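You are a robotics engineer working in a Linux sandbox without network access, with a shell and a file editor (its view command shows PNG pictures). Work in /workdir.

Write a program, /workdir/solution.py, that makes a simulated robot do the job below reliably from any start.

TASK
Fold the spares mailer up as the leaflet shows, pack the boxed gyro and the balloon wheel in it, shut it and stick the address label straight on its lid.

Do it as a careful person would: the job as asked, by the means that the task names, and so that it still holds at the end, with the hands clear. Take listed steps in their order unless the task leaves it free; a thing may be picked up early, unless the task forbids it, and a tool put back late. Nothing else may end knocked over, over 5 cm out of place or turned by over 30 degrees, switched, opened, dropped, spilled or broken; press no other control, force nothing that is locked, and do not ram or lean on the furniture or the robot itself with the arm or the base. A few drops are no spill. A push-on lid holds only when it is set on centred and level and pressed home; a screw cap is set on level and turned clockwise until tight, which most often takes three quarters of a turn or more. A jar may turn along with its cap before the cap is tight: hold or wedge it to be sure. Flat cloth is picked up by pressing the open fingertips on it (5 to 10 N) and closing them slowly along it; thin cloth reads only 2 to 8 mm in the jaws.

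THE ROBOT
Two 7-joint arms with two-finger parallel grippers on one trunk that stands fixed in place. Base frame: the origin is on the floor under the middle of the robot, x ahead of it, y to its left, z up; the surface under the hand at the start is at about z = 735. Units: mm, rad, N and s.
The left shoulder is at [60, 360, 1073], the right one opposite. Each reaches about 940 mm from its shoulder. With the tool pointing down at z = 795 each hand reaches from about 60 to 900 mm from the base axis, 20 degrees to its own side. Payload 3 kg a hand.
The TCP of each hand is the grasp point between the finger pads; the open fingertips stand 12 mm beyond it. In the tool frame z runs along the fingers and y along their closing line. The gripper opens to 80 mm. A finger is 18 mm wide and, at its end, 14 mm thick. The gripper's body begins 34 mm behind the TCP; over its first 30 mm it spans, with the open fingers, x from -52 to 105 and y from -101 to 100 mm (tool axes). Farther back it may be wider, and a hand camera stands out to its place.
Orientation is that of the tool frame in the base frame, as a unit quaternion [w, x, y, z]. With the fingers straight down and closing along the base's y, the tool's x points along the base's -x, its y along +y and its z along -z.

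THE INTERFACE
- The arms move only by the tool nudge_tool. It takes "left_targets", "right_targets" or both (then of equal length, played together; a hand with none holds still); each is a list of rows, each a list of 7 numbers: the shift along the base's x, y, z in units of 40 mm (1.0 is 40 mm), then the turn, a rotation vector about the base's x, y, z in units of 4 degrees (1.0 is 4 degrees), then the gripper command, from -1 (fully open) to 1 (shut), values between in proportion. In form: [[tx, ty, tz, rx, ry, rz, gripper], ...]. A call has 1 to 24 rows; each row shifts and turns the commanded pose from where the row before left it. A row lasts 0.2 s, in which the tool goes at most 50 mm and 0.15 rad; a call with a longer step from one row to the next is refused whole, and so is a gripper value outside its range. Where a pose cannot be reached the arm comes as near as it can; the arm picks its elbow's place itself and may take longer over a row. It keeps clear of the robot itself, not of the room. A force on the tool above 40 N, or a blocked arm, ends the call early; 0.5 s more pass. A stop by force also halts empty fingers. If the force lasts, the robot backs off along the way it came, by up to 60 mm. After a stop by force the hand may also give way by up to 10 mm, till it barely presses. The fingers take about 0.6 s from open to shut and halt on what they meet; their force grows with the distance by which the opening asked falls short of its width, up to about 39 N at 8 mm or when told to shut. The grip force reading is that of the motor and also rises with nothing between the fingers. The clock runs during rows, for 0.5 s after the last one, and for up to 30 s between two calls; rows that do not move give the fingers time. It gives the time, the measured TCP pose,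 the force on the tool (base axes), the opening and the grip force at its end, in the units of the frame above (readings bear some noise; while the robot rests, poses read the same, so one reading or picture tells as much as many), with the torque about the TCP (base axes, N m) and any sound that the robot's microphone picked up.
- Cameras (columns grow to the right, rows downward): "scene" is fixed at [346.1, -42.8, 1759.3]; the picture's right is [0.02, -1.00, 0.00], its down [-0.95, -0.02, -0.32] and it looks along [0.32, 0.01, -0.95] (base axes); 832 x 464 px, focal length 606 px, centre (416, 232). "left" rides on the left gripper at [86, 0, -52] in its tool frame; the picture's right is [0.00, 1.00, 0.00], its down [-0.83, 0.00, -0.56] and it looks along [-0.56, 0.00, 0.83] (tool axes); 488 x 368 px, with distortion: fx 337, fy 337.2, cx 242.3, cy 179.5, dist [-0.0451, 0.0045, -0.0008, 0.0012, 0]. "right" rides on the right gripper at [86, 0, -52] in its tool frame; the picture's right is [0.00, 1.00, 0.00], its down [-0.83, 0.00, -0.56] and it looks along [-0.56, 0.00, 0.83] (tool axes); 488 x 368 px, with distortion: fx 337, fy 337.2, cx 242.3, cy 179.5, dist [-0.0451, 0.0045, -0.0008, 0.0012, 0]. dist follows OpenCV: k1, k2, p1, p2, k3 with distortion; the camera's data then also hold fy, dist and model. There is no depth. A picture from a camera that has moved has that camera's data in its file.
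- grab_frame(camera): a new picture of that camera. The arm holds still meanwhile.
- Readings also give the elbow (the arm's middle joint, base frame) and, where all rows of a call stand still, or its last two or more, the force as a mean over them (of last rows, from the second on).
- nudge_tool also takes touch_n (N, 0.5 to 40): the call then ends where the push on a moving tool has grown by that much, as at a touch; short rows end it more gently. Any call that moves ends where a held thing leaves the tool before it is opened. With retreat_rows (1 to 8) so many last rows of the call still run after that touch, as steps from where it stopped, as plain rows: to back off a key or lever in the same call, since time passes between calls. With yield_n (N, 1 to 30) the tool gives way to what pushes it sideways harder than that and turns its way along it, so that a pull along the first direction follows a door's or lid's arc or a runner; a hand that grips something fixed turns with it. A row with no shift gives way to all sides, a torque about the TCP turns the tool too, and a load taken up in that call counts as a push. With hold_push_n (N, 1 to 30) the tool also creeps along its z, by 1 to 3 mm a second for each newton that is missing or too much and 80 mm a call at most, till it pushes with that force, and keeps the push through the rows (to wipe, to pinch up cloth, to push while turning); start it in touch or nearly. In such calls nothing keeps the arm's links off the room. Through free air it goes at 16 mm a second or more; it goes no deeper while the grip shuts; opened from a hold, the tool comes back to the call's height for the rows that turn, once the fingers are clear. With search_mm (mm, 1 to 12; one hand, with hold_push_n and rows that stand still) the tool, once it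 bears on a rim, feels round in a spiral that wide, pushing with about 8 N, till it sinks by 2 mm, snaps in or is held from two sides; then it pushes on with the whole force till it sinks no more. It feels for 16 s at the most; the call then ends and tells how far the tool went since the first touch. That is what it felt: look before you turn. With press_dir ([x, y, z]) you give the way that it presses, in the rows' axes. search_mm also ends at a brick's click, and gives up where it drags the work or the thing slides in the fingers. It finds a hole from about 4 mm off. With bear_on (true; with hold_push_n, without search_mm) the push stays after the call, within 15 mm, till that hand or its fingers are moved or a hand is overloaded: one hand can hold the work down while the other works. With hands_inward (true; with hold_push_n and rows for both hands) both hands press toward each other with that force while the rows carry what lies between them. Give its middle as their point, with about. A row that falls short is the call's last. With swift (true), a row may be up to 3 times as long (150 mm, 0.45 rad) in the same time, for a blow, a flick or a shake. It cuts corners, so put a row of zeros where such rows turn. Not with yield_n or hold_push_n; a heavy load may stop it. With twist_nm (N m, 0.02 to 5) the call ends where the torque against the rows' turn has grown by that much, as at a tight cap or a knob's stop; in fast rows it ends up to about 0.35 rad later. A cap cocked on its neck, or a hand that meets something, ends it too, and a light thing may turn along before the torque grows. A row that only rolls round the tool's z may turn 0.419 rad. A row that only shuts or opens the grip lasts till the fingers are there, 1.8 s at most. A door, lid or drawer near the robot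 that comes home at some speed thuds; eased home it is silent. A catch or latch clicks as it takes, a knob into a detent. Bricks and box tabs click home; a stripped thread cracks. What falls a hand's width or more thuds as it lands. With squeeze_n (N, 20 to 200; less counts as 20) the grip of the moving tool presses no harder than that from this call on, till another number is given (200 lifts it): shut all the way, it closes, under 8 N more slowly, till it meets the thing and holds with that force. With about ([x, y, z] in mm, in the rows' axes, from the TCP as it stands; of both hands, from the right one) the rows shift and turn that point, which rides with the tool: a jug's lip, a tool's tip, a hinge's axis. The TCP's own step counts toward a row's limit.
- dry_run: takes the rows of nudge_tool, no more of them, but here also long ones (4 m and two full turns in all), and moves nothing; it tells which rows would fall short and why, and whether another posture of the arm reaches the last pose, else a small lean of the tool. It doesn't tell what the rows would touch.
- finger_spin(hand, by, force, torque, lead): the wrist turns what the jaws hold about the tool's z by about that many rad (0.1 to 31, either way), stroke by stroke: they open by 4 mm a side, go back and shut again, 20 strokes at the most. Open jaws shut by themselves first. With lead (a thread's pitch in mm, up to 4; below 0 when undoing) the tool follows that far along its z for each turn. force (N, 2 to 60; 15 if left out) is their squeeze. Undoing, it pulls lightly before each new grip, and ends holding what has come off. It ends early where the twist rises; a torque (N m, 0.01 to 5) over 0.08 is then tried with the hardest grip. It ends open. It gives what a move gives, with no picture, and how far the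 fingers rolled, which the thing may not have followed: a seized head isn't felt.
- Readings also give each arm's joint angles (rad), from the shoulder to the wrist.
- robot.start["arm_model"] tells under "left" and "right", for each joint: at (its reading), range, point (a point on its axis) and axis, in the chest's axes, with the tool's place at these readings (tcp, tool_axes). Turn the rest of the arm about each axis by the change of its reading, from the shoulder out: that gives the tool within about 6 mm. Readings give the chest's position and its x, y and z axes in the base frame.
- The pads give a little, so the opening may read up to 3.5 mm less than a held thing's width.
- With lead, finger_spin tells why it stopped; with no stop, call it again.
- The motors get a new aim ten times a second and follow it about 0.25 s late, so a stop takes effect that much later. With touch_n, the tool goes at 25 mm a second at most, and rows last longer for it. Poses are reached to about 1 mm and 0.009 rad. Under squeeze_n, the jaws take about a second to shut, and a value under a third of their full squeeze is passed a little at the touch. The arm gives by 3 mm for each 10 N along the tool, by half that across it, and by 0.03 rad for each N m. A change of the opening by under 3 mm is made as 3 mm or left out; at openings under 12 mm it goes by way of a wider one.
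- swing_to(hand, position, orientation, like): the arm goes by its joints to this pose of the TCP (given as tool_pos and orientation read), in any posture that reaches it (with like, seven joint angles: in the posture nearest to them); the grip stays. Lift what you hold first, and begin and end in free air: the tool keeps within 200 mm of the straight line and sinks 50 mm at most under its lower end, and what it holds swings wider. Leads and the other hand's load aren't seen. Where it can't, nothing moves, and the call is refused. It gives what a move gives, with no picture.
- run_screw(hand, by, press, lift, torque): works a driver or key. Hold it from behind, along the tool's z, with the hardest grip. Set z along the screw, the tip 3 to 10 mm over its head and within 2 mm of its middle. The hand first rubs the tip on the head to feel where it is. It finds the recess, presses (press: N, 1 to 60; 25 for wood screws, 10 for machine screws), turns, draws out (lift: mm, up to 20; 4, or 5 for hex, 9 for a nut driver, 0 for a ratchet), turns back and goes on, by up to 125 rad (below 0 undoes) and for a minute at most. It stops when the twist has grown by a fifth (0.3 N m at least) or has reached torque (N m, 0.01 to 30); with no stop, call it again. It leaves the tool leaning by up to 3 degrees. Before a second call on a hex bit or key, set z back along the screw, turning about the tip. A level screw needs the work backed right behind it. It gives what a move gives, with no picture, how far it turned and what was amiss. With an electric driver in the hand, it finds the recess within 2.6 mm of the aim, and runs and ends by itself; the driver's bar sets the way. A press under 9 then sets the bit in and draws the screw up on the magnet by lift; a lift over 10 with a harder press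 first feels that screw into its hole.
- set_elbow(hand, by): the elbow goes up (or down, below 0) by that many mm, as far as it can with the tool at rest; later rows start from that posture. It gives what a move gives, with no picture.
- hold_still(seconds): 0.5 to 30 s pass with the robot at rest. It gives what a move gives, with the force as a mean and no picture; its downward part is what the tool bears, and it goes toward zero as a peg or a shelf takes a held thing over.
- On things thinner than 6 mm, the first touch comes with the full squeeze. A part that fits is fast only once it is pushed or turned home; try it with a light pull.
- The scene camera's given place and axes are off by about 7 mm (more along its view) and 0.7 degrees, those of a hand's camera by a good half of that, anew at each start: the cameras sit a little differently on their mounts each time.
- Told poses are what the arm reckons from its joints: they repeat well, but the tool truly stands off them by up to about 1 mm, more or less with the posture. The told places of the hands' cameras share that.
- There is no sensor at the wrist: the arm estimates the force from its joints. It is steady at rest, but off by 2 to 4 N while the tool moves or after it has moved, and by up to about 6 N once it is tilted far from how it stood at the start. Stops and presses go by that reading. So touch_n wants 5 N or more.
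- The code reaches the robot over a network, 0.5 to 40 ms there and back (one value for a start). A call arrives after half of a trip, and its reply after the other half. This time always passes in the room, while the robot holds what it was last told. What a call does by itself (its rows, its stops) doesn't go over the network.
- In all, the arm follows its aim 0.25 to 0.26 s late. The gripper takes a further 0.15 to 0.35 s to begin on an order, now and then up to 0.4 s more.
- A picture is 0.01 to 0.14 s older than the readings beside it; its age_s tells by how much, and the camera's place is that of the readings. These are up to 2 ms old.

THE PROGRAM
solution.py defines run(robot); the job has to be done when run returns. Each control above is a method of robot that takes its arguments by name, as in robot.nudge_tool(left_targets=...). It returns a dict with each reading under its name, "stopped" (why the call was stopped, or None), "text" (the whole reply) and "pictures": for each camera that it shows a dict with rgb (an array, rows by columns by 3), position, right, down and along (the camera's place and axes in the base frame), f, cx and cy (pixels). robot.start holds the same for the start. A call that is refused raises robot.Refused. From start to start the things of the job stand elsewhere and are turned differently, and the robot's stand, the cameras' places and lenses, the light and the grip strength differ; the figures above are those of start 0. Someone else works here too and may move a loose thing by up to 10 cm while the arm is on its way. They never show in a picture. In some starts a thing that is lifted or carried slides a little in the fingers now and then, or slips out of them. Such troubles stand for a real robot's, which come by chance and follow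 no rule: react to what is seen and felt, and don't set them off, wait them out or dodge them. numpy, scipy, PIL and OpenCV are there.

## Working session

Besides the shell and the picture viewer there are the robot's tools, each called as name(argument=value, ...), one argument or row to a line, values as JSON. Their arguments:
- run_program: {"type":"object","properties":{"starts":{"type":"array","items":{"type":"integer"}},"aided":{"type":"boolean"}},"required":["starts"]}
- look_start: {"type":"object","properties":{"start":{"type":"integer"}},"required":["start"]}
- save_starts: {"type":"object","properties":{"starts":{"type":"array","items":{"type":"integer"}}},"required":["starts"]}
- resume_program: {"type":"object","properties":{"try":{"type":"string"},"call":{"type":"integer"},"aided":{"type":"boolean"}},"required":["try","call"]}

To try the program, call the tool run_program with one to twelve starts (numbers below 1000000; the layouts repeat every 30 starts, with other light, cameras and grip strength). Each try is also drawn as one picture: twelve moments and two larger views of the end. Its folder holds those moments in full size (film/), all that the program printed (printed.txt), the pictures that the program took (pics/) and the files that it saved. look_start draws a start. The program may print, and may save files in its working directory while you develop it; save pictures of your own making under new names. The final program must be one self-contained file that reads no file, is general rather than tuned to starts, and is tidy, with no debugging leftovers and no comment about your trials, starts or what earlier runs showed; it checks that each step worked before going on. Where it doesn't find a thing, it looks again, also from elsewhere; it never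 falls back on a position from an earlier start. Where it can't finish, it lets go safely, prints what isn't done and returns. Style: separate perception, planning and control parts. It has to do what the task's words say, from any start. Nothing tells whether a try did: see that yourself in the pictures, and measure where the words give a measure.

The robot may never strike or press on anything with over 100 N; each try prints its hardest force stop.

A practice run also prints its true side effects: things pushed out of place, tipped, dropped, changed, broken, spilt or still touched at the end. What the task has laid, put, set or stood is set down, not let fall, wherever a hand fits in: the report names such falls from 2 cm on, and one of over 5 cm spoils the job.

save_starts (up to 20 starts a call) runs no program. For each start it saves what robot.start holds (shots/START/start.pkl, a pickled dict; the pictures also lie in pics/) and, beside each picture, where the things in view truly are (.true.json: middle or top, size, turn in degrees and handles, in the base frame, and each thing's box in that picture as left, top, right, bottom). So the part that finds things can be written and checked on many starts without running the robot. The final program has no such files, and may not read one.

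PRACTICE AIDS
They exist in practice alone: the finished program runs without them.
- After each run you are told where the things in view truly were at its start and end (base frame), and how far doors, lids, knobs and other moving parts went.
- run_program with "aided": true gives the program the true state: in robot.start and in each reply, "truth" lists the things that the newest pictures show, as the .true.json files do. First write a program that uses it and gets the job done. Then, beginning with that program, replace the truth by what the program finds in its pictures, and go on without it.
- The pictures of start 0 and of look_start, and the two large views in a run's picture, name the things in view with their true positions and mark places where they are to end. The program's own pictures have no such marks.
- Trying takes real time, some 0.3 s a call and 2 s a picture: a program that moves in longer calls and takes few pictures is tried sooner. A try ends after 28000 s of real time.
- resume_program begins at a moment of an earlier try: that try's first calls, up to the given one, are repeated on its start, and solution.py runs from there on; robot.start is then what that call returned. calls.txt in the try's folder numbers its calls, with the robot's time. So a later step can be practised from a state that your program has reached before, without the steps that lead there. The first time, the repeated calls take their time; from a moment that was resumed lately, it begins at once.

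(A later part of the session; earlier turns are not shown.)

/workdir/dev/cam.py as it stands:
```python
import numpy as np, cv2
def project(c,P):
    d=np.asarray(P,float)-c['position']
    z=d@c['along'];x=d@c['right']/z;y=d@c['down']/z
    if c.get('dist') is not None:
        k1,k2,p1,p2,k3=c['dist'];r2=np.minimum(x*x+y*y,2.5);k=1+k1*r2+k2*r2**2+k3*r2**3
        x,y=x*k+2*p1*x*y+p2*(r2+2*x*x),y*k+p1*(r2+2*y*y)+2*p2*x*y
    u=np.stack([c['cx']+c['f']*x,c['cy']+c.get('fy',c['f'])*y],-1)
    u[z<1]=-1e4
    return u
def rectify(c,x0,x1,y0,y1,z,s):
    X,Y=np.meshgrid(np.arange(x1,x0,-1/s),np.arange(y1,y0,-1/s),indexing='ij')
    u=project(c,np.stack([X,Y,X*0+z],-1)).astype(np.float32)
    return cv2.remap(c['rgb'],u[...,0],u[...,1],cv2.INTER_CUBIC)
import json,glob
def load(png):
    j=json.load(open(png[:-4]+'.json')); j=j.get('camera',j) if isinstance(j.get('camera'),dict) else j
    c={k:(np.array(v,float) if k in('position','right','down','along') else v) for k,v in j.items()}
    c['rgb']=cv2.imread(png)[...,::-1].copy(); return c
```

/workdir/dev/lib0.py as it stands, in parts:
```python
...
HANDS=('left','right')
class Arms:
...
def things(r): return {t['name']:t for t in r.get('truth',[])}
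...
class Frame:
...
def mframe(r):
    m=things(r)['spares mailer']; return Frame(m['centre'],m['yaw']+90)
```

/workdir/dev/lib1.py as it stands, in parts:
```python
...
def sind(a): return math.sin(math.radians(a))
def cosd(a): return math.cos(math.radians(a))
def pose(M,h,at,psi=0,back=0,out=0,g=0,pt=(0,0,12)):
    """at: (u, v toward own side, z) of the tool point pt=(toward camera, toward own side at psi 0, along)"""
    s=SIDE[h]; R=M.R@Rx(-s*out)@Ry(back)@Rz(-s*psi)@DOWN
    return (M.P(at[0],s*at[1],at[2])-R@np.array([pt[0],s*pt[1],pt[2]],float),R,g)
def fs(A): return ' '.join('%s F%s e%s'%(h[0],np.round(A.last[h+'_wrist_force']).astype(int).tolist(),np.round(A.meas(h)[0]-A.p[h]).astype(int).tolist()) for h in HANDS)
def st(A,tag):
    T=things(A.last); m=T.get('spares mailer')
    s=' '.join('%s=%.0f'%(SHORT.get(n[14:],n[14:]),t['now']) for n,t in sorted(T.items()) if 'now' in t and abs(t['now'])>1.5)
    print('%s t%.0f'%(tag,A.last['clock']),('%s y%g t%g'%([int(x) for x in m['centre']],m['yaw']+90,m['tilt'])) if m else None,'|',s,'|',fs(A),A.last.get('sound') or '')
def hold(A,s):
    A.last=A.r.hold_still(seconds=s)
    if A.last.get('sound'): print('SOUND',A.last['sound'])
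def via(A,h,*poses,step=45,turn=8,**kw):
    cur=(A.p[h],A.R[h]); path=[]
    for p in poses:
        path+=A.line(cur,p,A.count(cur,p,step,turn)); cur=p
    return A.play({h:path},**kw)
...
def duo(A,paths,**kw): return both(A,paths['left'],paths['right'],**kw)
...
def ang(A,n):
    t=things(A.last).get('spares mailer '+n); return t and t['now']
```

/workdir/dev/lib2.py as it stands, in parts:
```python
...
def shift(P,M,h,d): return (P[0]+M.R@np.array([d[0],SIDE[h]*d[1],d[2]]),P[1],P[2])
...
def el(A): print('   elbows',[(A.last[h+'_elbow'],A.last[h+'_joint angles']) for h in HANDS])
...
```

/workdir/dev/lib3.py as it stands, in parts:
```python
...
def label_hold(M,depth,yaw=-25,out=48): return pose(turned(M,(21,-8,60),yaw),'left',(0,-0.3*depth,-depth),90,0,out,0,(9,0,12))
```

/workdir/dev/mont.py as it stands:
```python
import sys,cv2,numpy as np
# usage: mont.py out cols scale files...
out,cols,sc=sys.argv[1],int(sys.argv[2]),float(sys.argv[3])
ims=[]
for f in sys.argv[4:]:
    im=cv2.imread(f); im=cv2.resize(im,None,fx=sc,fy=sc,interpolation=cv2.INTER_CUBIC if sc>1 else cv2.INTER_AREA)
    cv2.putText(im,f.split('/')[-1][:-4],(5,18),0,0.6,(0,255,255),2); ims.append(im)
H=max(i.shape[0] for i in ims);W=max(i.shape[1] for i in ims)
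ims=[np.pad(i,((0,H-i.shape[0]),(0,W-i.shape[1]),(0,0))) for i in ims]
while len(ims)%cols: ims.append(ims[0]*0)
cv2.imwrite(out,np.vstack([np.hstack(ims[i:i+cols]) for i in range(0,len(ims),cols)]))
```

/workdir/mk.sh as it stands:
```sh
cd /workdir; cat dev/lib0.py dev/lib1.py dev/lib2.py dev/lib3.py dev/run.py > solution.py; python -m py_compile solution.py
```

```bash
cd /workdir && cat > dev/run.py <<'E'
def run(robot):
    A=Arms(robot); M=Frame((588,-28),-5); h='right'; A.g[h]=0
    Z=60
    Lp=lambda u,z,g,back=-45:pose(M,h,(u,20,z),90,back,0,g)
    H=lambda d:label_hold(M,d,-45,45)
    def lab(t):
        l=things(A.last).get('address label'); print(t,l and (M.R.T@(np.array(l['centre'])-M.c),l['yaw']+95,l['tilt'],l['foot_top_z']),fs(A),things(A.last)['spares mailer']['centre'],ang(A,'lid'))
    try:
        via(A,'left',shift(H(0),M,'left',(50,60,90)),shift(H(0),M,'left',(15,15,25)),H(-6),step=25); via(A,'left',H(7),step=1.8); lab('held'); el(A)
        robot.grab_frame(camera=h)
        u,z=45-58-20*cosd(47),Z+20*sind(47)
        via(A,h,Lp(u+4,z+4,12)); lab('open')
        via(A,h,Lp(u-3,z+3,12),step=2); lab('back1'); robot.grab_frame(camera=h)
        via(A,h,Lp(u-10,z+3,12),step=2); lab('back2'); robot.grab_frame(camera=h)
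        via(A,h,Lp(u-20,z+3,12),step=2); lab('back3'); robot.grab_frame(camera=h)
        via(A,h,Lp(u-40,z+8,12),step=3); lab('back4'); robot.grab_frame(camera=h)
        via(A,h,Lp(u-60,z+60,30),step=13); lab('away'); robot.grab_frame(camera=h)
    except RuntimeError as e: st(A,'ERR')
E
sh mk.sh
```

```text
(no output)
```

resume_program(
  try="056_start0",
  call=232,
  aided=true,
)

```text
start 0: the program crashed; ended at 444 s after 2 calls; force stops 0; side effects: pc label is still touched; picture: runs/057_start0/film.png
truly, at the start (base frame, mm): spares mailer middle [619.0, -6.0, 748.0], turned -90.0 degrees; boxed gyro middle [763.0, 316.0, 755.0], turned 56.0 degrees; spares mailer inside top [623.0, -6.0, 750.0], turned -90.0 degrees; balloon wheel middle [590.0, 272.0, 755.0], turned -167.0 degrees; address label middle [707.0, -350.0, 822.0], turned -90.0 degrees; spares mailer right front ear middle [535.0, -126.0, 748.0], turned to -0.0 degrees (shut 90.0, open 0.0); spares mailer right wall top middle [620.0, -166.0, 748.0], turned to -0.0 degrees (shut 90.0, open 0.0); spares mailer right outer wall middle [620.0, -134.0, 748.0], turned to 0.0 degrees (shut 90.0, open 0.0); spares mailer right inner wall middle [620.0, -198.0, 748.0], turned to -0.0 degrees (shut 90.0, open 0.0); spares mailer right back ear middle [704.0, -125.0, 748.0], turned to 0.0 degrees (shut 90.0, open 0.0); spares mailer front wall middle [533.0, -7.0, 748.0], turned to 0.0 degrees (shut 90.0, open 0.0); spares mailer back wall middle [704.0, -5.0, 748.0], turned to -0.0 degrees (shut 90.0, open 0.0); spares mailer left inner wall middle [617.0, 186.0, 748.0], turned to -0.0 degrees (shut 90.0, open 0.0); black project board middle [702.0, -5.0, 741.0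], turned -90.0 degrees; spares mailer left front ear middle [533.0, 113.0, 748.0], turned to -0.0 degrees (shut 90.0, open 0.0); spares mailer left wall top middle [617.0, 154.0, 748.0], turned to -0.0 degrees (shut 90.0, open 0.0)
truly, at the end (base frame, mm): spares mailer middle [588.0, -28.0, 748.0], turned -95.0 degrees; address label middle [592.0, -48.0, 819.0], turned -95.0 degrees; spares mailer lid middle [588.0, -28.0, 804.0], turned to 91.4 degrees (shut 90.0, open 0.0); spares mailer back wall middle [644.0, -33.0, 778.0], turned to 91.0 degrees (shut 90.0, open 0.0); spares mailer tuck flap middle [534.0, -23.0, 776.0], turned to 88.1 degrees (shut 90.0, open 0.0); spares mailer front wall middle [531.0, -23.0, 777.0], turned to 89.4 degrees (shut 90.0, open 0.0); spares mailer right lid wing middle [581.0, -111.0, 783.0], turned to 101.3 degrees (shut 90.0, open 0.0); spares mailer right wall top middle [579.0, -123.0, 807.0], turned to 89.2 degrees (shut 90.0, open 0.0); spares mailer right front ear middle [547.0, -120.0, 776.0], turned to 89.5 degrees (shut 90.0, open 0.0); spares mailer right inner wall middle [579.0, -119.0, 778.0], turned to 90.0 degrees (shut 90.0, open 0.0); spares mailer left lid wing middle [596.0, 54.0, 783.0], turned to 103.2 degrees (shut 90.0, open 0.0); spares mailer right outer wall middle [579.0, -126.0, 778.0], turned to 89.5 degrees (shut 90.0, open 0.0); spares mailer left wall top middle [597.0, 67.0, 807.0], turned to 87.4 degrees (shut 90.0, open 0.0); spares mailer left inner wall middle [596.0, 63.0, 778.0], turned to 91.9 degrees (shut 90.0, open 0.0); spares mailer left outer wall middle [597.0, 70.0, 778.0], turned to 89.5 degrees (shut 90.0, open 0.0); black project board middle [702.0, -5.0, 741.0], turned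 -90.0 degrees
truly, parts that move: spares mailer right front ear turns from 90 (shut) to 0 (open) degrees: -0 at the start, -0 to 89.5 on the way, 89.5 at the end; spares mailer right wall top turns from 90 (shut) to 0 (open) degrees: -0 at the start, -0 to 89.3 on the way, 89.2 at the end; spares mailer right outer wall turns from 90 (shut) to 0 (open) degrees: 0 at the start, 0 to 89.5 on the way, 89.5 at the end; spares mailer right inner wall turns from 90 (shut) to 0 (open) degrees: -0 at the start, -0 to 90 on the way, 90 at the end; spares mailer right back ear turns from 90 (shut) to 0 (open) degrees: 0 at the start, 0 to 0 on the way, 0 at the end; spares mailer front wall turns from 90 (shut) to 0 (open) degrees: 0 at the start, 0 to 89.4 on the way, 89.4 at the end; spares mailer back wall turns from 90 (shut) to 0 (open) degrees: -0 at the start, -0 to 91 on the way, 91 at the end; spares mailer left inner wall turns from 90 (shut) to 0 (open) degrees: -0 at the start, -0 to 91.9 on the way, 91.9 at the end
Traceback (most recent call last):
  File "solution.py", line 374, in run
    via(A,'left',shift(H(0),M,'left',(50,60,90)),shift(H(0),M,'left',(15,15,25)),H(-6),step=25); via(A,'left',H(7),step=1.8); lab('held'); el(A)
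                                                                                                                              ~~~^^^^^^^^
  File "solution.py", line 372, in lab
    l=things(A.last).get('address label'); print(t,l and (M.R.T@(np.array(l['centre'])-M.c),l['yaw']+95,l['tilt'],l['foot_top_z']),fs(A),things(A.last)['spares mailer']['centre'],ang(A,'lid'))
                                                                                                                                         ~~~~~~~~~~~~~~^^^^^^^^^^^^^^^^^
KeyError: 'spares mailer'
```

```bash
cd /workdir && sed -i "s/,things(A.last)\['spares mailer'\]\['centre'\]/,things(A.last).get('spares mailer',{}).get('centre')/" dev/run.py && sh mk.sh
```

```text
(no output)
```

resume_program(
  try="056_start0",
  call=232,
  aided=true,
)

```text
start 0: the program ran to its end; ended at 454 s after 14 calls; force stops 0; side effects: pc label is still touched; picture: runs/058_start0/film.png
truly, at the start (base frame, mm): spares mailer middle [619.0, -6.0, 748.0], turned -90.0 degrees; boxed gyro middle [763.0, 316.0, 755.0], turned 56.0 degrees; spares mailer inside top [623.0, -6.0, 750.0], turned -90.0 degrees; balloon wheel middle [590.0, 272.0, 755.0], turned -167.0 degrees; address label middle [707.0, -350.0, 822.0], turned -90.0 degrees; spares mailer right front ear middle [535.0, -126.0, 748.0], turned to -0.0 degrees (shut 90.0, open 0.0); spares mailer right wall top middle [620.0, -166.0, 748.0], turned to -0.0 degrees (shut 90.0, open 0.0); spares mailer right outer wall middle [620.0, -134.0, 748.0], turned to 0.0 degrees (shut 90.0, open 0.0); spares mailer right inner wall middle [620.0, -198.0, 748.0], turned to -0.0 degrees (shut 90.0, open 0.0); spares mailer right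 back ear middle [704.0, -125.0, 748.0], turned to 0.0 degrees (shut 90.0, open 0.0); spares mailer front wall middle [533.0, -7.0, 748.0], turned to 0.0 degrees (shut 90.0, open 0.0); spares mailer back wall middle [704.0, -5.0, 748.0], turned to -0.0 degrees (shut 90.0, open 0.0); spares mailer left inner wall middle [617.0, 186.0, 748.0], turned to -0.0 degrees (shut 90.0, open 0.0); black project board middle [702.0, -5.0, 741.0], turned -90.0 degrees; spares mailer left front ear middle [533.0, 113.0, 748.0], turned to -0.0 degrees (shut 90.0, open 0.0); spares mailer left wall top middle [617.0, 154.0, 748.0], turned to -0.0 degrees (shut 90.0, open 0.0)
truly, at the end (base frame, mm): spares mailer middle [587.0, -28.0, 748.0], turned -95.0 degrees; address label middle [586.0, -48.0, 808.0], turned -94.0 degrees; spares mailer lid middle [588.0, -28.0, 804.0], turned to 91.2 degrees (shut 90.0, open 0.0); spares mailer back wall middle [643.0, -33.0, 778.0], turned to 91.2 degrees (shut 90.0, open 0.0); spares mailer right lid wing middle [580.0, -110.0, 783.0], turned to 101.2 degrees (shut 90.0, open 0.0); spares mailer tuck flap middle [533.0, -23.0, 776.0], turned to 88.3 degrees (shut 90.0, open 0.0); spares mailer right wall top middle [578.0, -123.0, 807.0], turned to 89.2 degrees (shut 90.0, open 0.0); spares mailer front wall middle [531.0, -22.0, 777.0], turned to 89.2 degrees (shut 90.0, open 0.0); spares mailer right inner wall middle [579.0, -119.0, 778.0], turned to 90.1 degrees (shut 90.0, open 0.0); spares mailer right outer wall middle [578.0, -126.0, 778.0], turned to 89.5 degrees (shut 90.0, open 0.0); spares mailer left lid wing middle [595.0, 54.0, 783.0], turned to 103.2 degrees (shut 90.0, open 0.0); spares mailer left wall top middle [596.0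, 67.0, 807.0], turned to 87.4 degrees (shut 90.0, open 0.0); spares mailer right front ear middle [546.0, -120.0, 776.0], turned to 89.5 degrees (shut 90.0, open 0.0); spares mailer left inner wall middle [596.0, 63.0, 778.0], turned to 91.9 degrees (shut 90.0, open 0.0); spares mailer left outer wall middle [596.0, 70.0, 778.0], turned to 89.5 degrees (shut 90.0, open 0.0); black project board middle [702.0, -5.0, 741.0], turned -90.0 degrees
truly, parts that move: spares mailer right front ear turns from 90 (shut) to 0 (open) degrees: -0 at the start, -0 to 89.5 on the way, 89.5 at the end; spares mailer right wall top turns from 90 (shut) to 0 (open) degrees: -0 at the start, -0 to 89.3 on the way, 89.2 at the end; spares mailer right outer wall turns from 90 (shut) to 0 (open) degrees: 0 at the start, 0 to 89.5 on the way, 89.5 at the end; spares mailer right inner wall turns from 90 (shut) to 0 (open) degrees: -0 at the start, -0 to 90.1 on the way, 90.1 at the end; spares mailer right back ear turns from 90 (shut) to 0 (open) degrees: 0 at the start, 0 to 0 on the way, 0 at the end; spares mailer front wall turns from 90 (shut) to 0 (open) degrees: 0 at the start, 0 to 89.4 on the way, 89.2 at the end; spares mailer back wall turns from 90 (shut) to 0 (open) degrees: -0 at the start, -0 to 91.2 on the way, 91.2 at the end; spares mailer left inner wall turns from 90 (shut) to 0 (open) degrees: -0 at the start, -0 to 91.9 on the way, 91.9 at the end
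held (array([  4.7, -19.7,  70.5]), 0.0, 8, [806.0, 832.0]) l F[0, -1, 10] e[1, -1, 5] r F[0, 0, 0] e[-1, 0, -1] [587.0, -28.0, 748.0] 91.4
   elbows [([342.1, 248.1, 1191.9], [0.333, 0.944, 0.166, 1.337, 0.597, 1.285, -2.285]), ([310.0, -362.1, 1283.0], [-0.276, 0.702, 0.93, 2.231, -2.035, 0.92, 0.665])]
open (array([  4.7, -19.7,  70.5]), 1.0, 4, [806.0, 832.0]) l F[0, 0, 10] e[1, -1, 5] r F[-1, -1, 0] e[-1, 0, 0] [587.0, -28.0, 748.0] 91.2
back1 (array([  2.7, -19.8,  68.5]), 1.0, 4, [806.0, 827.0]) l F[0, 0, 10] e[1, -1, 5] r F[-1, -2, 0] e[0, 0, 0] [587.0, -28.0, 748.0] 91.2
back2 (array([  1.7, -19.9,  66.5]), 1.0, 4, [806.0, 823.0]) l F[0, 0, 10] e[0, -1, 5] r F[0, -2, 0] e[0, 0, 0] [587.0, -28.0, 748.0] 91.2
back3 (array([ -0.2, -20.1,  59.5]), 1.0, 4, [806.0, 810.0]) l F[0, 0, 10] e[0, -1, 5] r F[0, -1, 2] e[0, 1, 0] [587.0, -28.0, 748.0] 91.2
back4 (array([ -0.2, -20.1,  59.5]), 1.0, 4, [806.0, 810.0]) l F[0, 0, 9] e[1, -1, 5] r F[-1, -2, 1] e[0, 0, 0] [587.0, -28.0, 748.0] 91.2
away (array([ -0.2, -20.1,  59.5]), 1.0, 4, [806.0, 810.0]) l F[0, 0, 9] e[1, -1, 5] r F[0, -2, 0] e[0, -1, 0] [587.0, -28.0, 748.0] 91.2
```

```bash
cd /workdir && python dev/mont.py tmp/a.png 3 1.0 $(ls runs/058_start0/pics/*.png | grep -v scene | tail -6); tail -20 runs/058_start0/calls.txt | cut -c1-60 | tr '\n' ';'
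```

```text
227 433.3 s nudge_tool;228 434.5 s nudge_tool;229 435.6 s nudge_tool;230 436.7 s nudge_tool;231 437.9 s nudge_tool;232 439.0 s nudge_tool;233 442.3 s nudge_tool;234 444.4 s nudge_tool;235 444.5 s grab_frame;236 445.7 s nudge_tool;237 447.1 s nudge_tool;238 447.1 s grab_frame;239 448.4 s nudge_tool;240 448.4 s grab_frame;241 450.0 s nudge_tool;242 450.0 s grab_frame;243 451.9 s nudge_tool;244 452.0 s grab_frame;245 453.5 s nudge_tool;246 453.5 s grab_frame;
```

View /workdir/tmp/a.png

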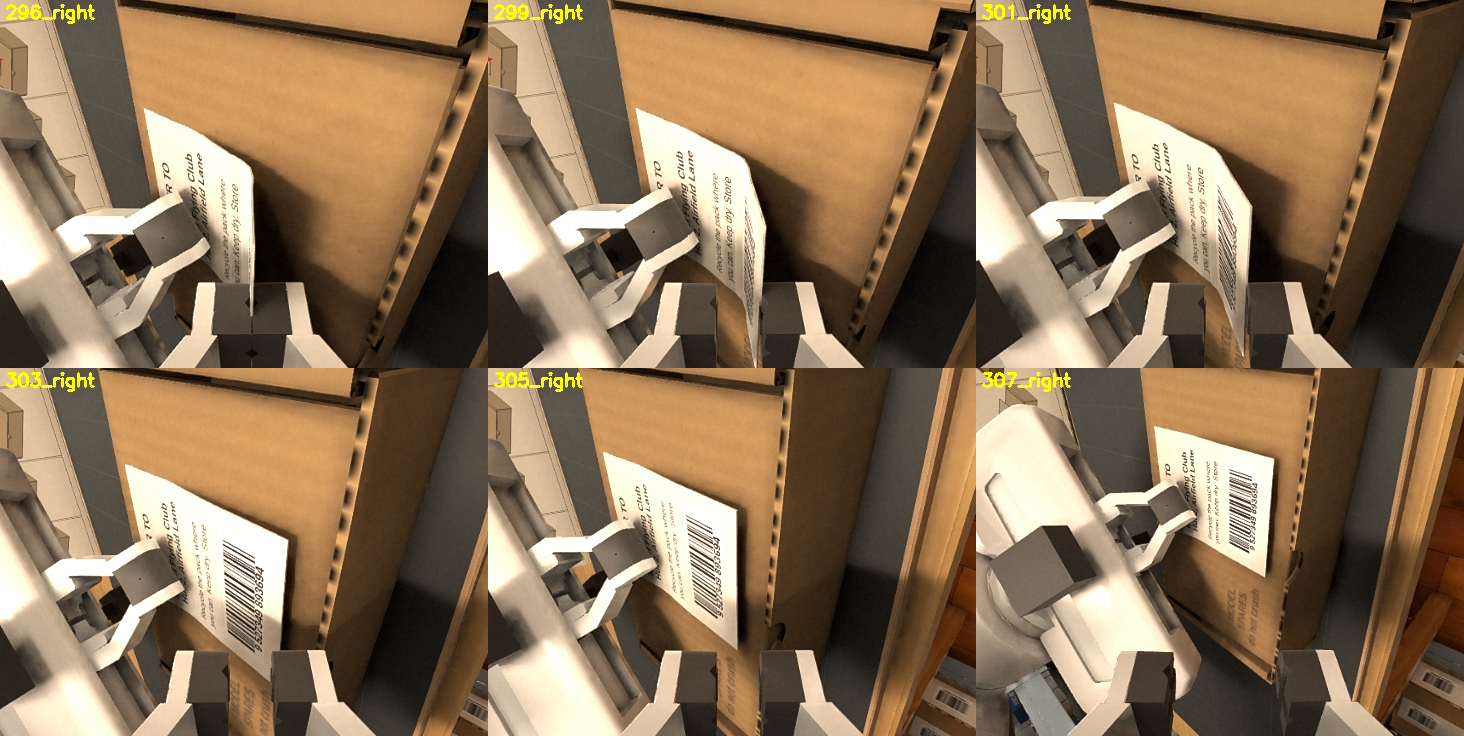

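```bash
cd /workdir
python - <<'E'
import json,glob,pickle,numpy as np,cv2
ims=[]
for s in range(30):
    st=pickle.load(open(f'shots/{s}/start.pkl','rb')); c=st['pictures']['scene']
    T={}
    for f in glob.glob(f'shots/{s}/pics/*.true.json'):
        d=json.load(open(f))
        for t in (d if isinstance(d,list) else d.get('things',d.get('truth',[]))): T[t['name']]=t
    if s%3==0: print(s,np.round(c['position']),np.round(c['along'],2),round(c['f']),c['rgb'].shape,st['left_tool_pos'],st['right_tool_pos'],[ (T[n]['size'],T[n]['centre'][2]) for n in ('spares mailer','boxed gyro','balloon wheel','address label')])
    ims.append(cv2.resize(c['rgb'][...,::-1],(384,214),interpolation=cv2.INTER_AREA))
P=np.array([pickle.load(open(f'shots/{s}/start.pkl','rb'))['pictures']['scene']['position'] for s in range(30)]); print(P.min(0),P.max(0))
cv2.imwrite('tmp/a.png',np.vstack([np.hstack(ims[i:i+5]) for i in range(0,30,5)]))
print({k:(v if k!='rgb' else v.shape) for k,v in st['pictures']['left'].items()})
E
```

```text
0 [ 346.  -43. 1759.] [ 0.32  0.01 -0.95] 606 (464, 832, 3) [480.2, 264.7, 1034.5] [566.8, -151.7, 1000.1] [([196.0, 113.0, 3.0], 748.0), ([75.0, 45.0, 17.0], 755.0), ([52.0, 52.0, 17.0], 755.0), ([66.0, 90.0, 0.0], 822.0)]
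3 [ 251. -147. 1755.] [ 0.35 -0.01 -0.93] 594 (464, 832, 3) [500.8, 127.3, 1001.2] [477.6, -251.2, 983.9] [([196.0, 113.0, 3.0], 748.0), ([75.0, 45.0, 17.0], 755.0), ([52.0, 52.0, 17.0], 755.0), ([66.0, 90.0, 0.0], 822.0)]
6 [ 100. -188. 2097.] [ 0.39  0.08 -0.92] 637 (464, 832, 3) [509.6, 190.4, 1058.0] [520.0, -255.4, 1018.4] [([196.0, 113.0, 3.0], 748.0), ([75.0, 45.0, 17.0], 755.0), ([52.0, 52.0, 17.0], 755.0), ([66.0, 90.0, 0.0], 822.0)]
9 [ 447.  185. 1803.] [ 0.14 -0.1  -0.98] 493 (464, 832, 3) [421.7, 346.4, 988.4] [656.2, -163.6, 992.1] [([196.0, 113.0, 3.0], 748.0), ([75.0, 45.0, 17.0], 755.0), ([52.0, 52.0, 17.0], 755.0), ([66.0, 90.0, 0.0], 822.0)]
12 [ 407. -220. 1802.] [ 0.12  0.19 -0.97] 389 (464, 832, 3) [495.5, 163.6, 1018.5] [559.9, -261.7, 1009.5] [([196.0, 113.0, 3.0], 748.0), ([75.0, 45.0, 17.0], 755.0), ([52.0, 52.0, 17.0], 755.0), ([66.0, 90.0, 0.0], 822.0)]
15 [ 437. -172. 1784.] [ 0.15  0.18 -0.97] 438 (464, 832, 3) [583.1, 242.5, 1001.8] [629.8, -203.0, 1064.3] [([196.0, 113.0, 3.0], 748.0), ([75.0, 45.0, 17.0], 755.0), ([52.0, 52.0, 17.0], 755.0), ([66.0, 90.0, 0.0], 822.0)]
18 [ 456.  -20. 1819.] [ 0.2   0.04 -0.98] 567 (464, 832, 3) [594.0, 275.6, 1051.7] [662.6, -168.5, 1013.8] [([196.0, 113.0, 3.0], 748.0), ([75.0, 45.0, 17.0], 755.0), ([52.0, 52.0, 17.0], 755.0), ([66.0, 90.0, 0.0], 822.0)]
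21 [ 461. -270. 1785.] [ 0.17  0.17 -0.97] 406 (464, 832, 3) [490.1, 153.1, 1005.4] [492.5, -215.3, 1067.3] [([196.0, 113.0, 3.0], 748.0), ([75.0, 45.0, 17.0], 755.0), ([52.0, 52.0, 17.0], 755.0), ([66.0, 90.0, 0.0], 822.0)]
24 [ 326.  -33. 1778.] [ 0.28  0.05 -0.96] 544 (464, 832, 3) [471.5, 233.5, 985.5] [514.0, -104.3, 1050.2] [([196.0, 113.0, 3.0], 748.0), ([75.0, 45.0, 17.0], 755.0), ([52.0, 52.0, 17.0], 755.0), ([66.0, 90.0, 0.0], 822.0)]
27 [ 253. -235. 2090.] [ 0.24  0.26 -0.94] 637 (464, 832, 3) [600.5, 293.2, 1039.2] [641.2, -240.3, 1090.6] [([196.0, 113.0, 3.0], 748.0), ([75.0, 45.0, 17.0], 755.0), ([52.0, 52.0, 17.0], 755.0), ([66.0, 90.0, 0.0], 822.0)]
[   86.3 -1035.7  1460.6] [ 461.7  184.7 2117.6]
{'position': array([ 433.2,  296.6, 1072.4]), 'right': array([ 6.e-04,  1.e+00, -5.e-04]), 'down': array([ 8.269e-01, -2.000e-04,  5.624e-01]), 'along': array([ 5.624e-01, -7.000e-04, -8.269e-01]), 'f': 337.0, 'cx': 242.3, 'cy': 179.5, 'fy': 337.2, 'dist': array([-0.0451,  0.0045, -0.0008,  0.0012,  0.    ]), 'model': 'radial', 'age_s': 0.024, 'rgb': (368, 488, 3)}
```

View /workdir/tmp/a.png

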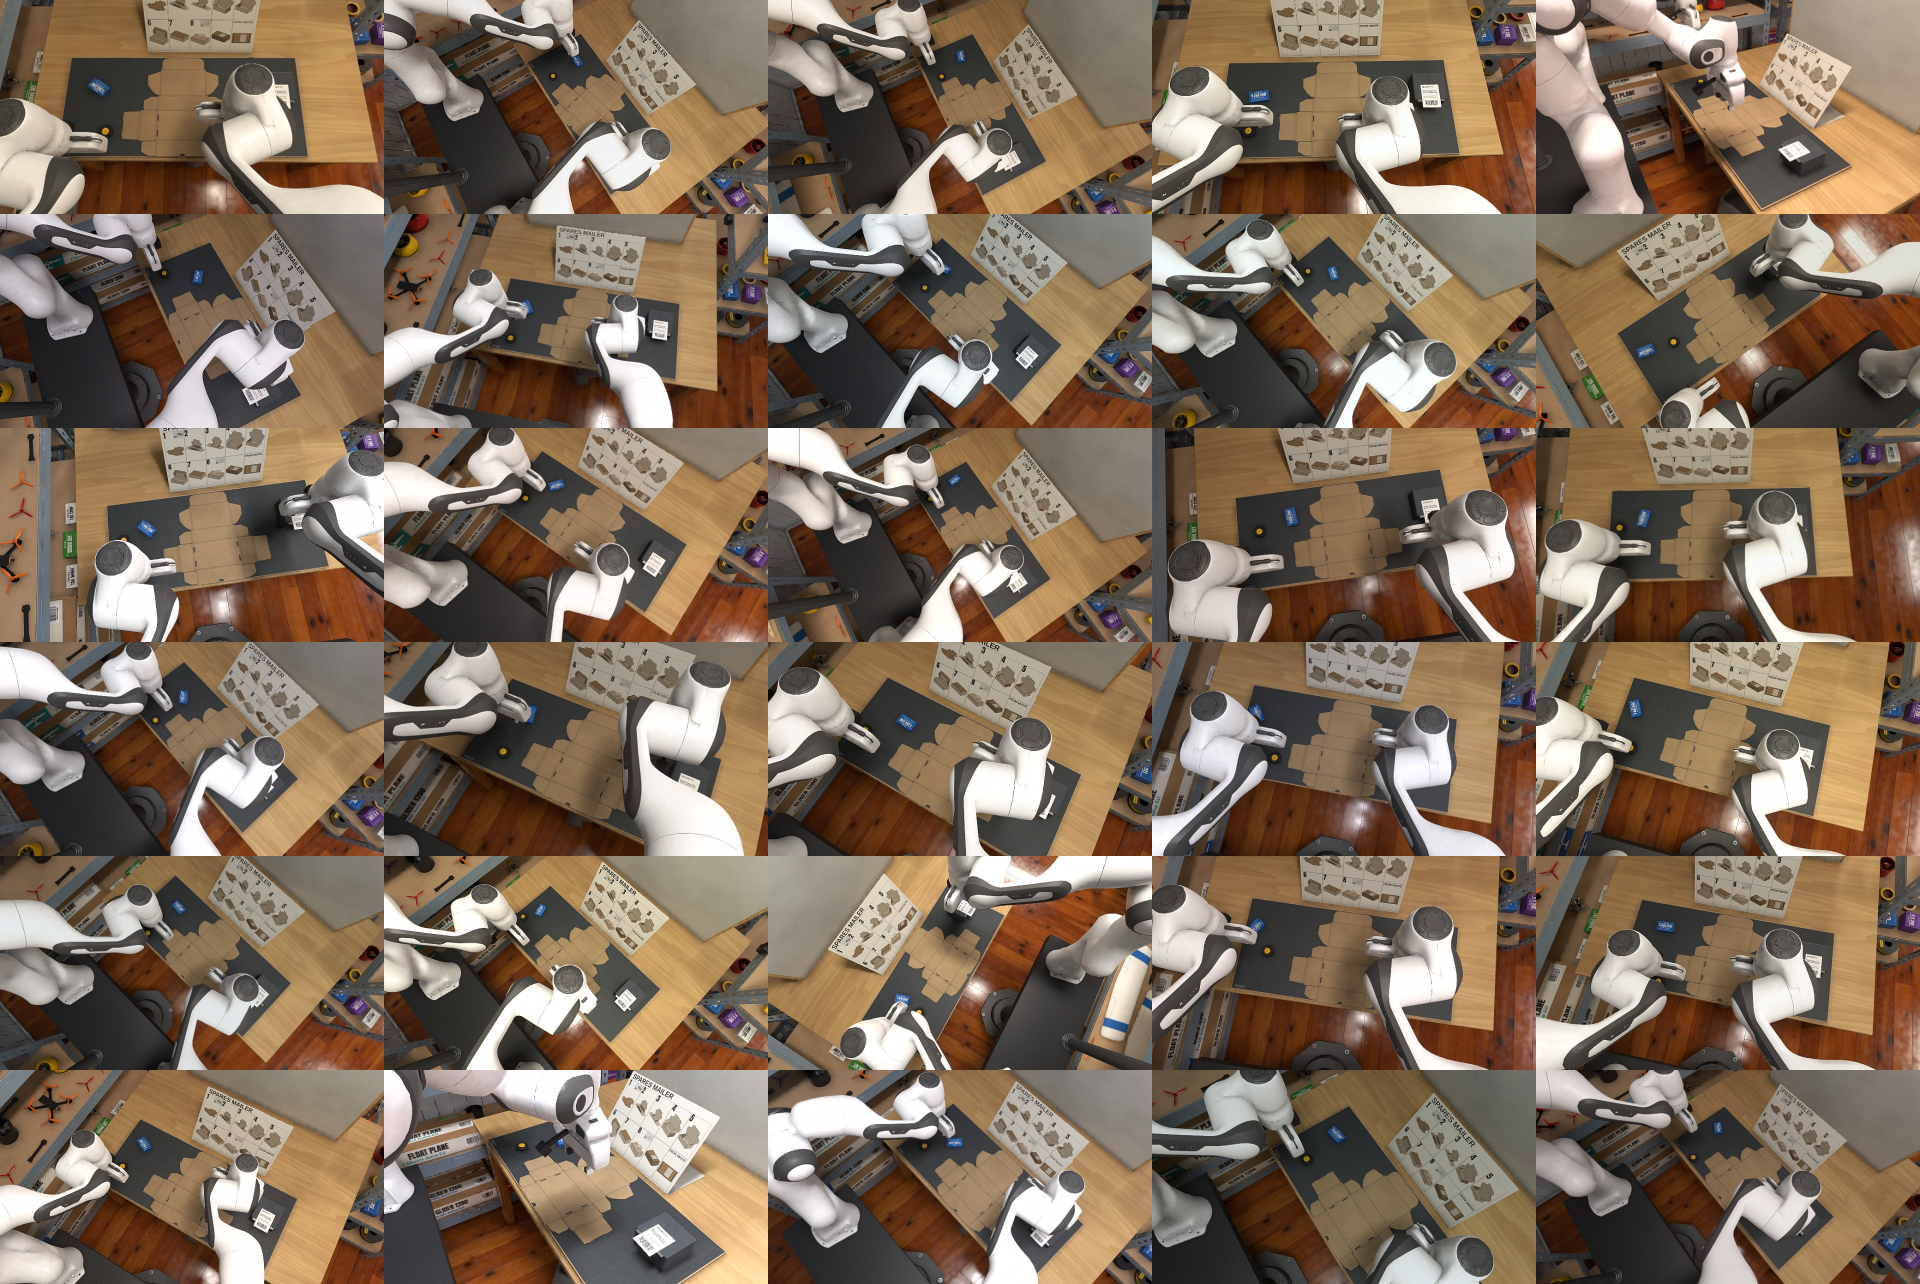

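```bash
cd /workdir && python - <<'E'
import sys; sys.path.insert(0,'dev')
import cam,cv2,numpy as np
out=[]
for n in ('012','014','018','025'):
    c=cam.load(f'runs/006_start4/pics/{n}_right.png'); print(n,c['position'],c['along'])
    out.append(cv2.resize(c['rgb'][...,::-1],None,fx=1.7,fy=1.7,interpolation=cv2.INTER_CUBIC))
cv2.imwrite('tmp/a.png',np.vstack([np.hstack(out[:2]),np.hstack(out[2:])]))
c=cam.load('runs/006_start4/pics/018_right.png')
print(c['rgb'][100,20:45].T); print(c['rgb'][200:225,80].T)
E
```

```text
012 [ 519.5 -120.5  948. ] [ 0.0499 -0.0021 -0.9988]
014 [ 664.4 -121.7  946.6] [ 0.0518  0.0011 -0.9987]
018 [ 593.9 -221.7  947.1] [ 0.0539  0.003  -0.9986]
025 [464.2  28.9 947. ] [ 0.0519 -0.0029 -0.9987]
[[ 79  80  80  81  81  81  79  79  82  78  77  78  81  79  80 113 166 180
  180 177 177 175 175 172 173]
 [ 78  79  80  78  78  79  78  77  79  77  76  76  77  75  72  96 138 147
  146 143 143 142 141 139 140]
 [ 74  75  75  75  75  75  75  75  77  74  73  72  72  69  62  76 108 109
  106 101 101 100  99  97  98]]
[[163 164 164 163 164 164 164 164 164 163 164 159 137  98  72  68  67  70
   69  71  73  74  72  70  70]
 [131 131 132 130 131 131 129 130 132 131 132 131 114  83  66  66  66  69
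   69  70  71  72  70  67  69]
 [ 92  92  92  91  91  92  92  92  94  92  94  97  89  69  58  62  62  65
   65  65  68  69  67  65  65]]
```

View /workdir/tmp/a.png

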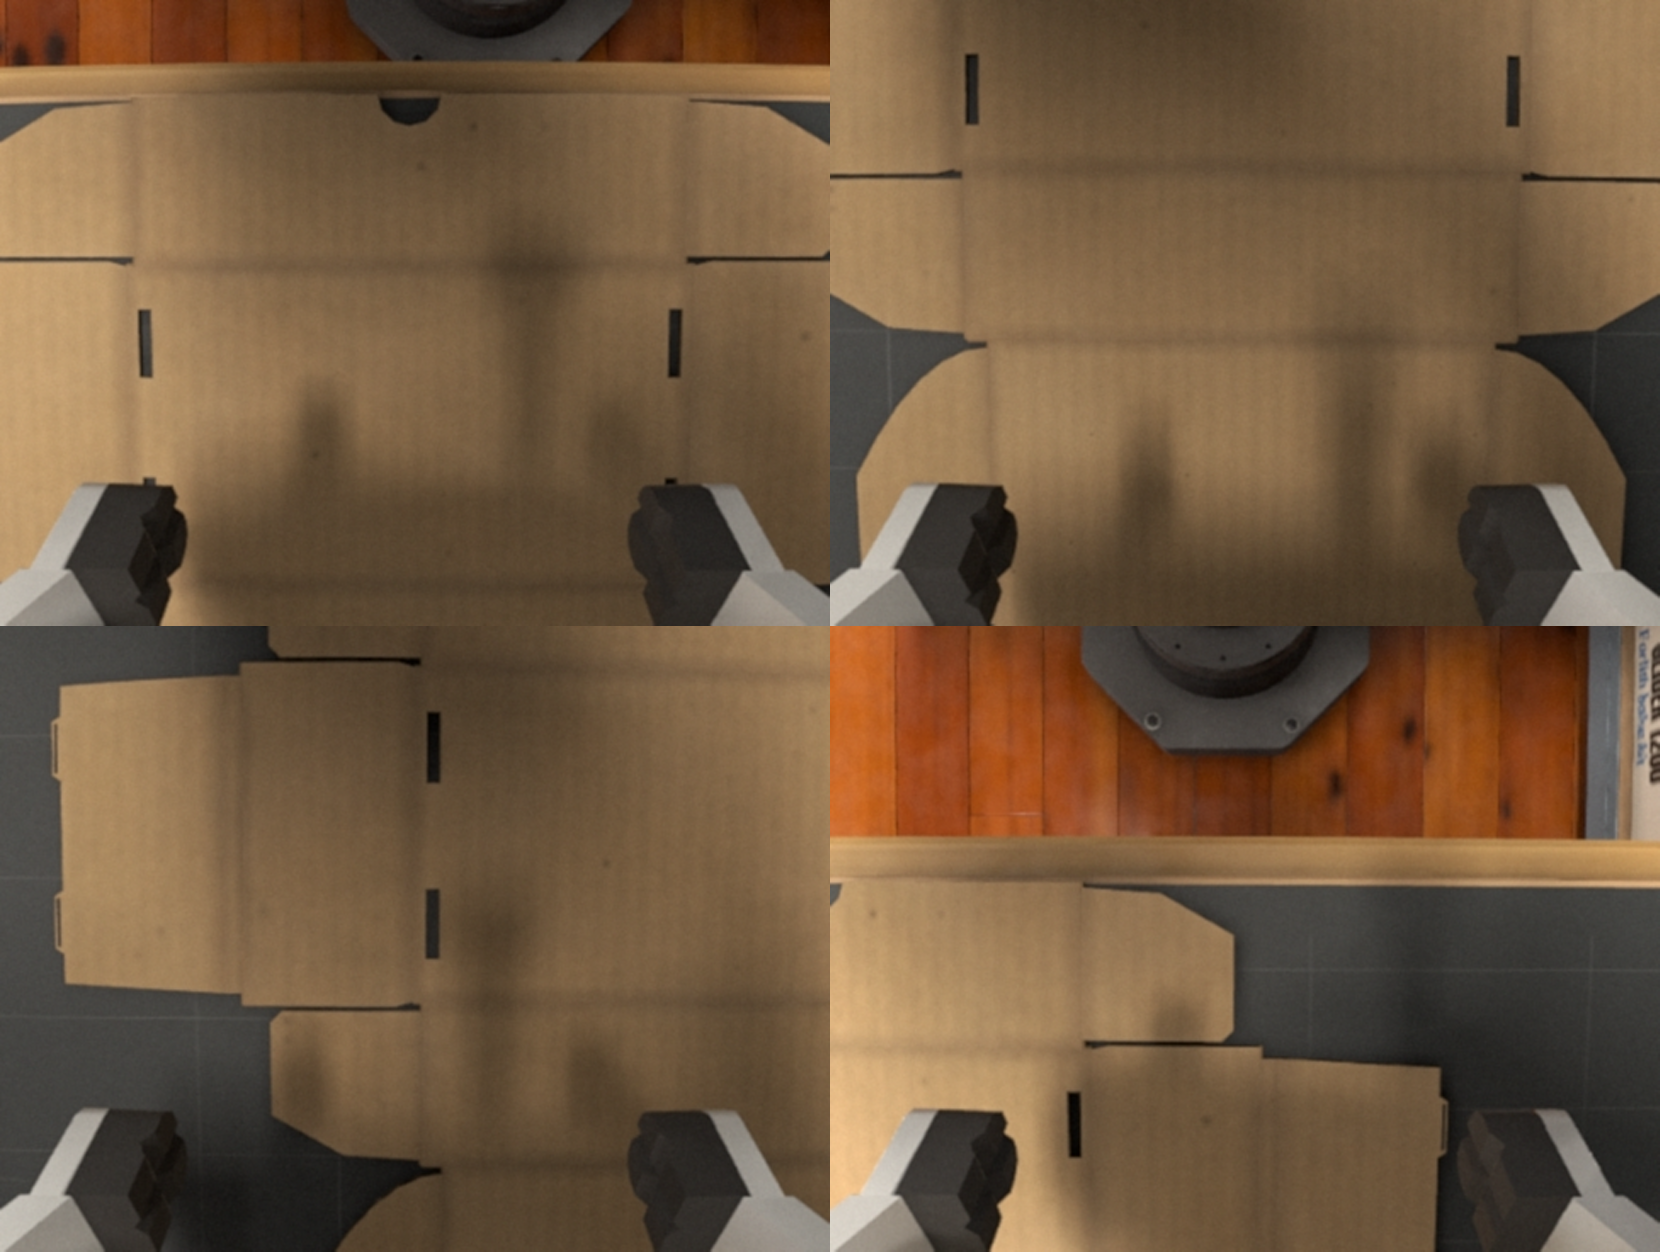

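```bash
cd /workdir && cat > dev/run.py <<'E'
def run(robot):
    A=Arms(robot); M=mframe(robot.start); M=Frame(M.c[:2],0); W=Frame((565,0),0)
    def shots():
        hold(A,0.5)
        for h in HANDS: robot.grab_frame(camera=h)
        st(A,'shot'); el(A)
    try:
        duo(A,{h:[pose(W,h,(-10,190,380),0,15,0,80)] for h in HANDS}); shots(); robot.grab_frame(camera='scene')
        duo(A,{h:[pose(M,h,(10,320,260),0,10,0,80)] for h in HANDS}); shots()
        duo(A,{h:[pose(M,h,(-10,140,260),0,15,0,80)] for h in HANDS}); shots()
        duo(A,{h:[pose(M,h,(70,190,260),90,0,-15,80)] for h in HANDS}); shots()
        duo(A,{h:[pose(M,h,(-20,190,170),40,0,0,80)] for h in HANDS}); shots()
    except RuntimeError as e: st(A,'ERR')
E
sh mk.sh
```

```text
(no output)
```

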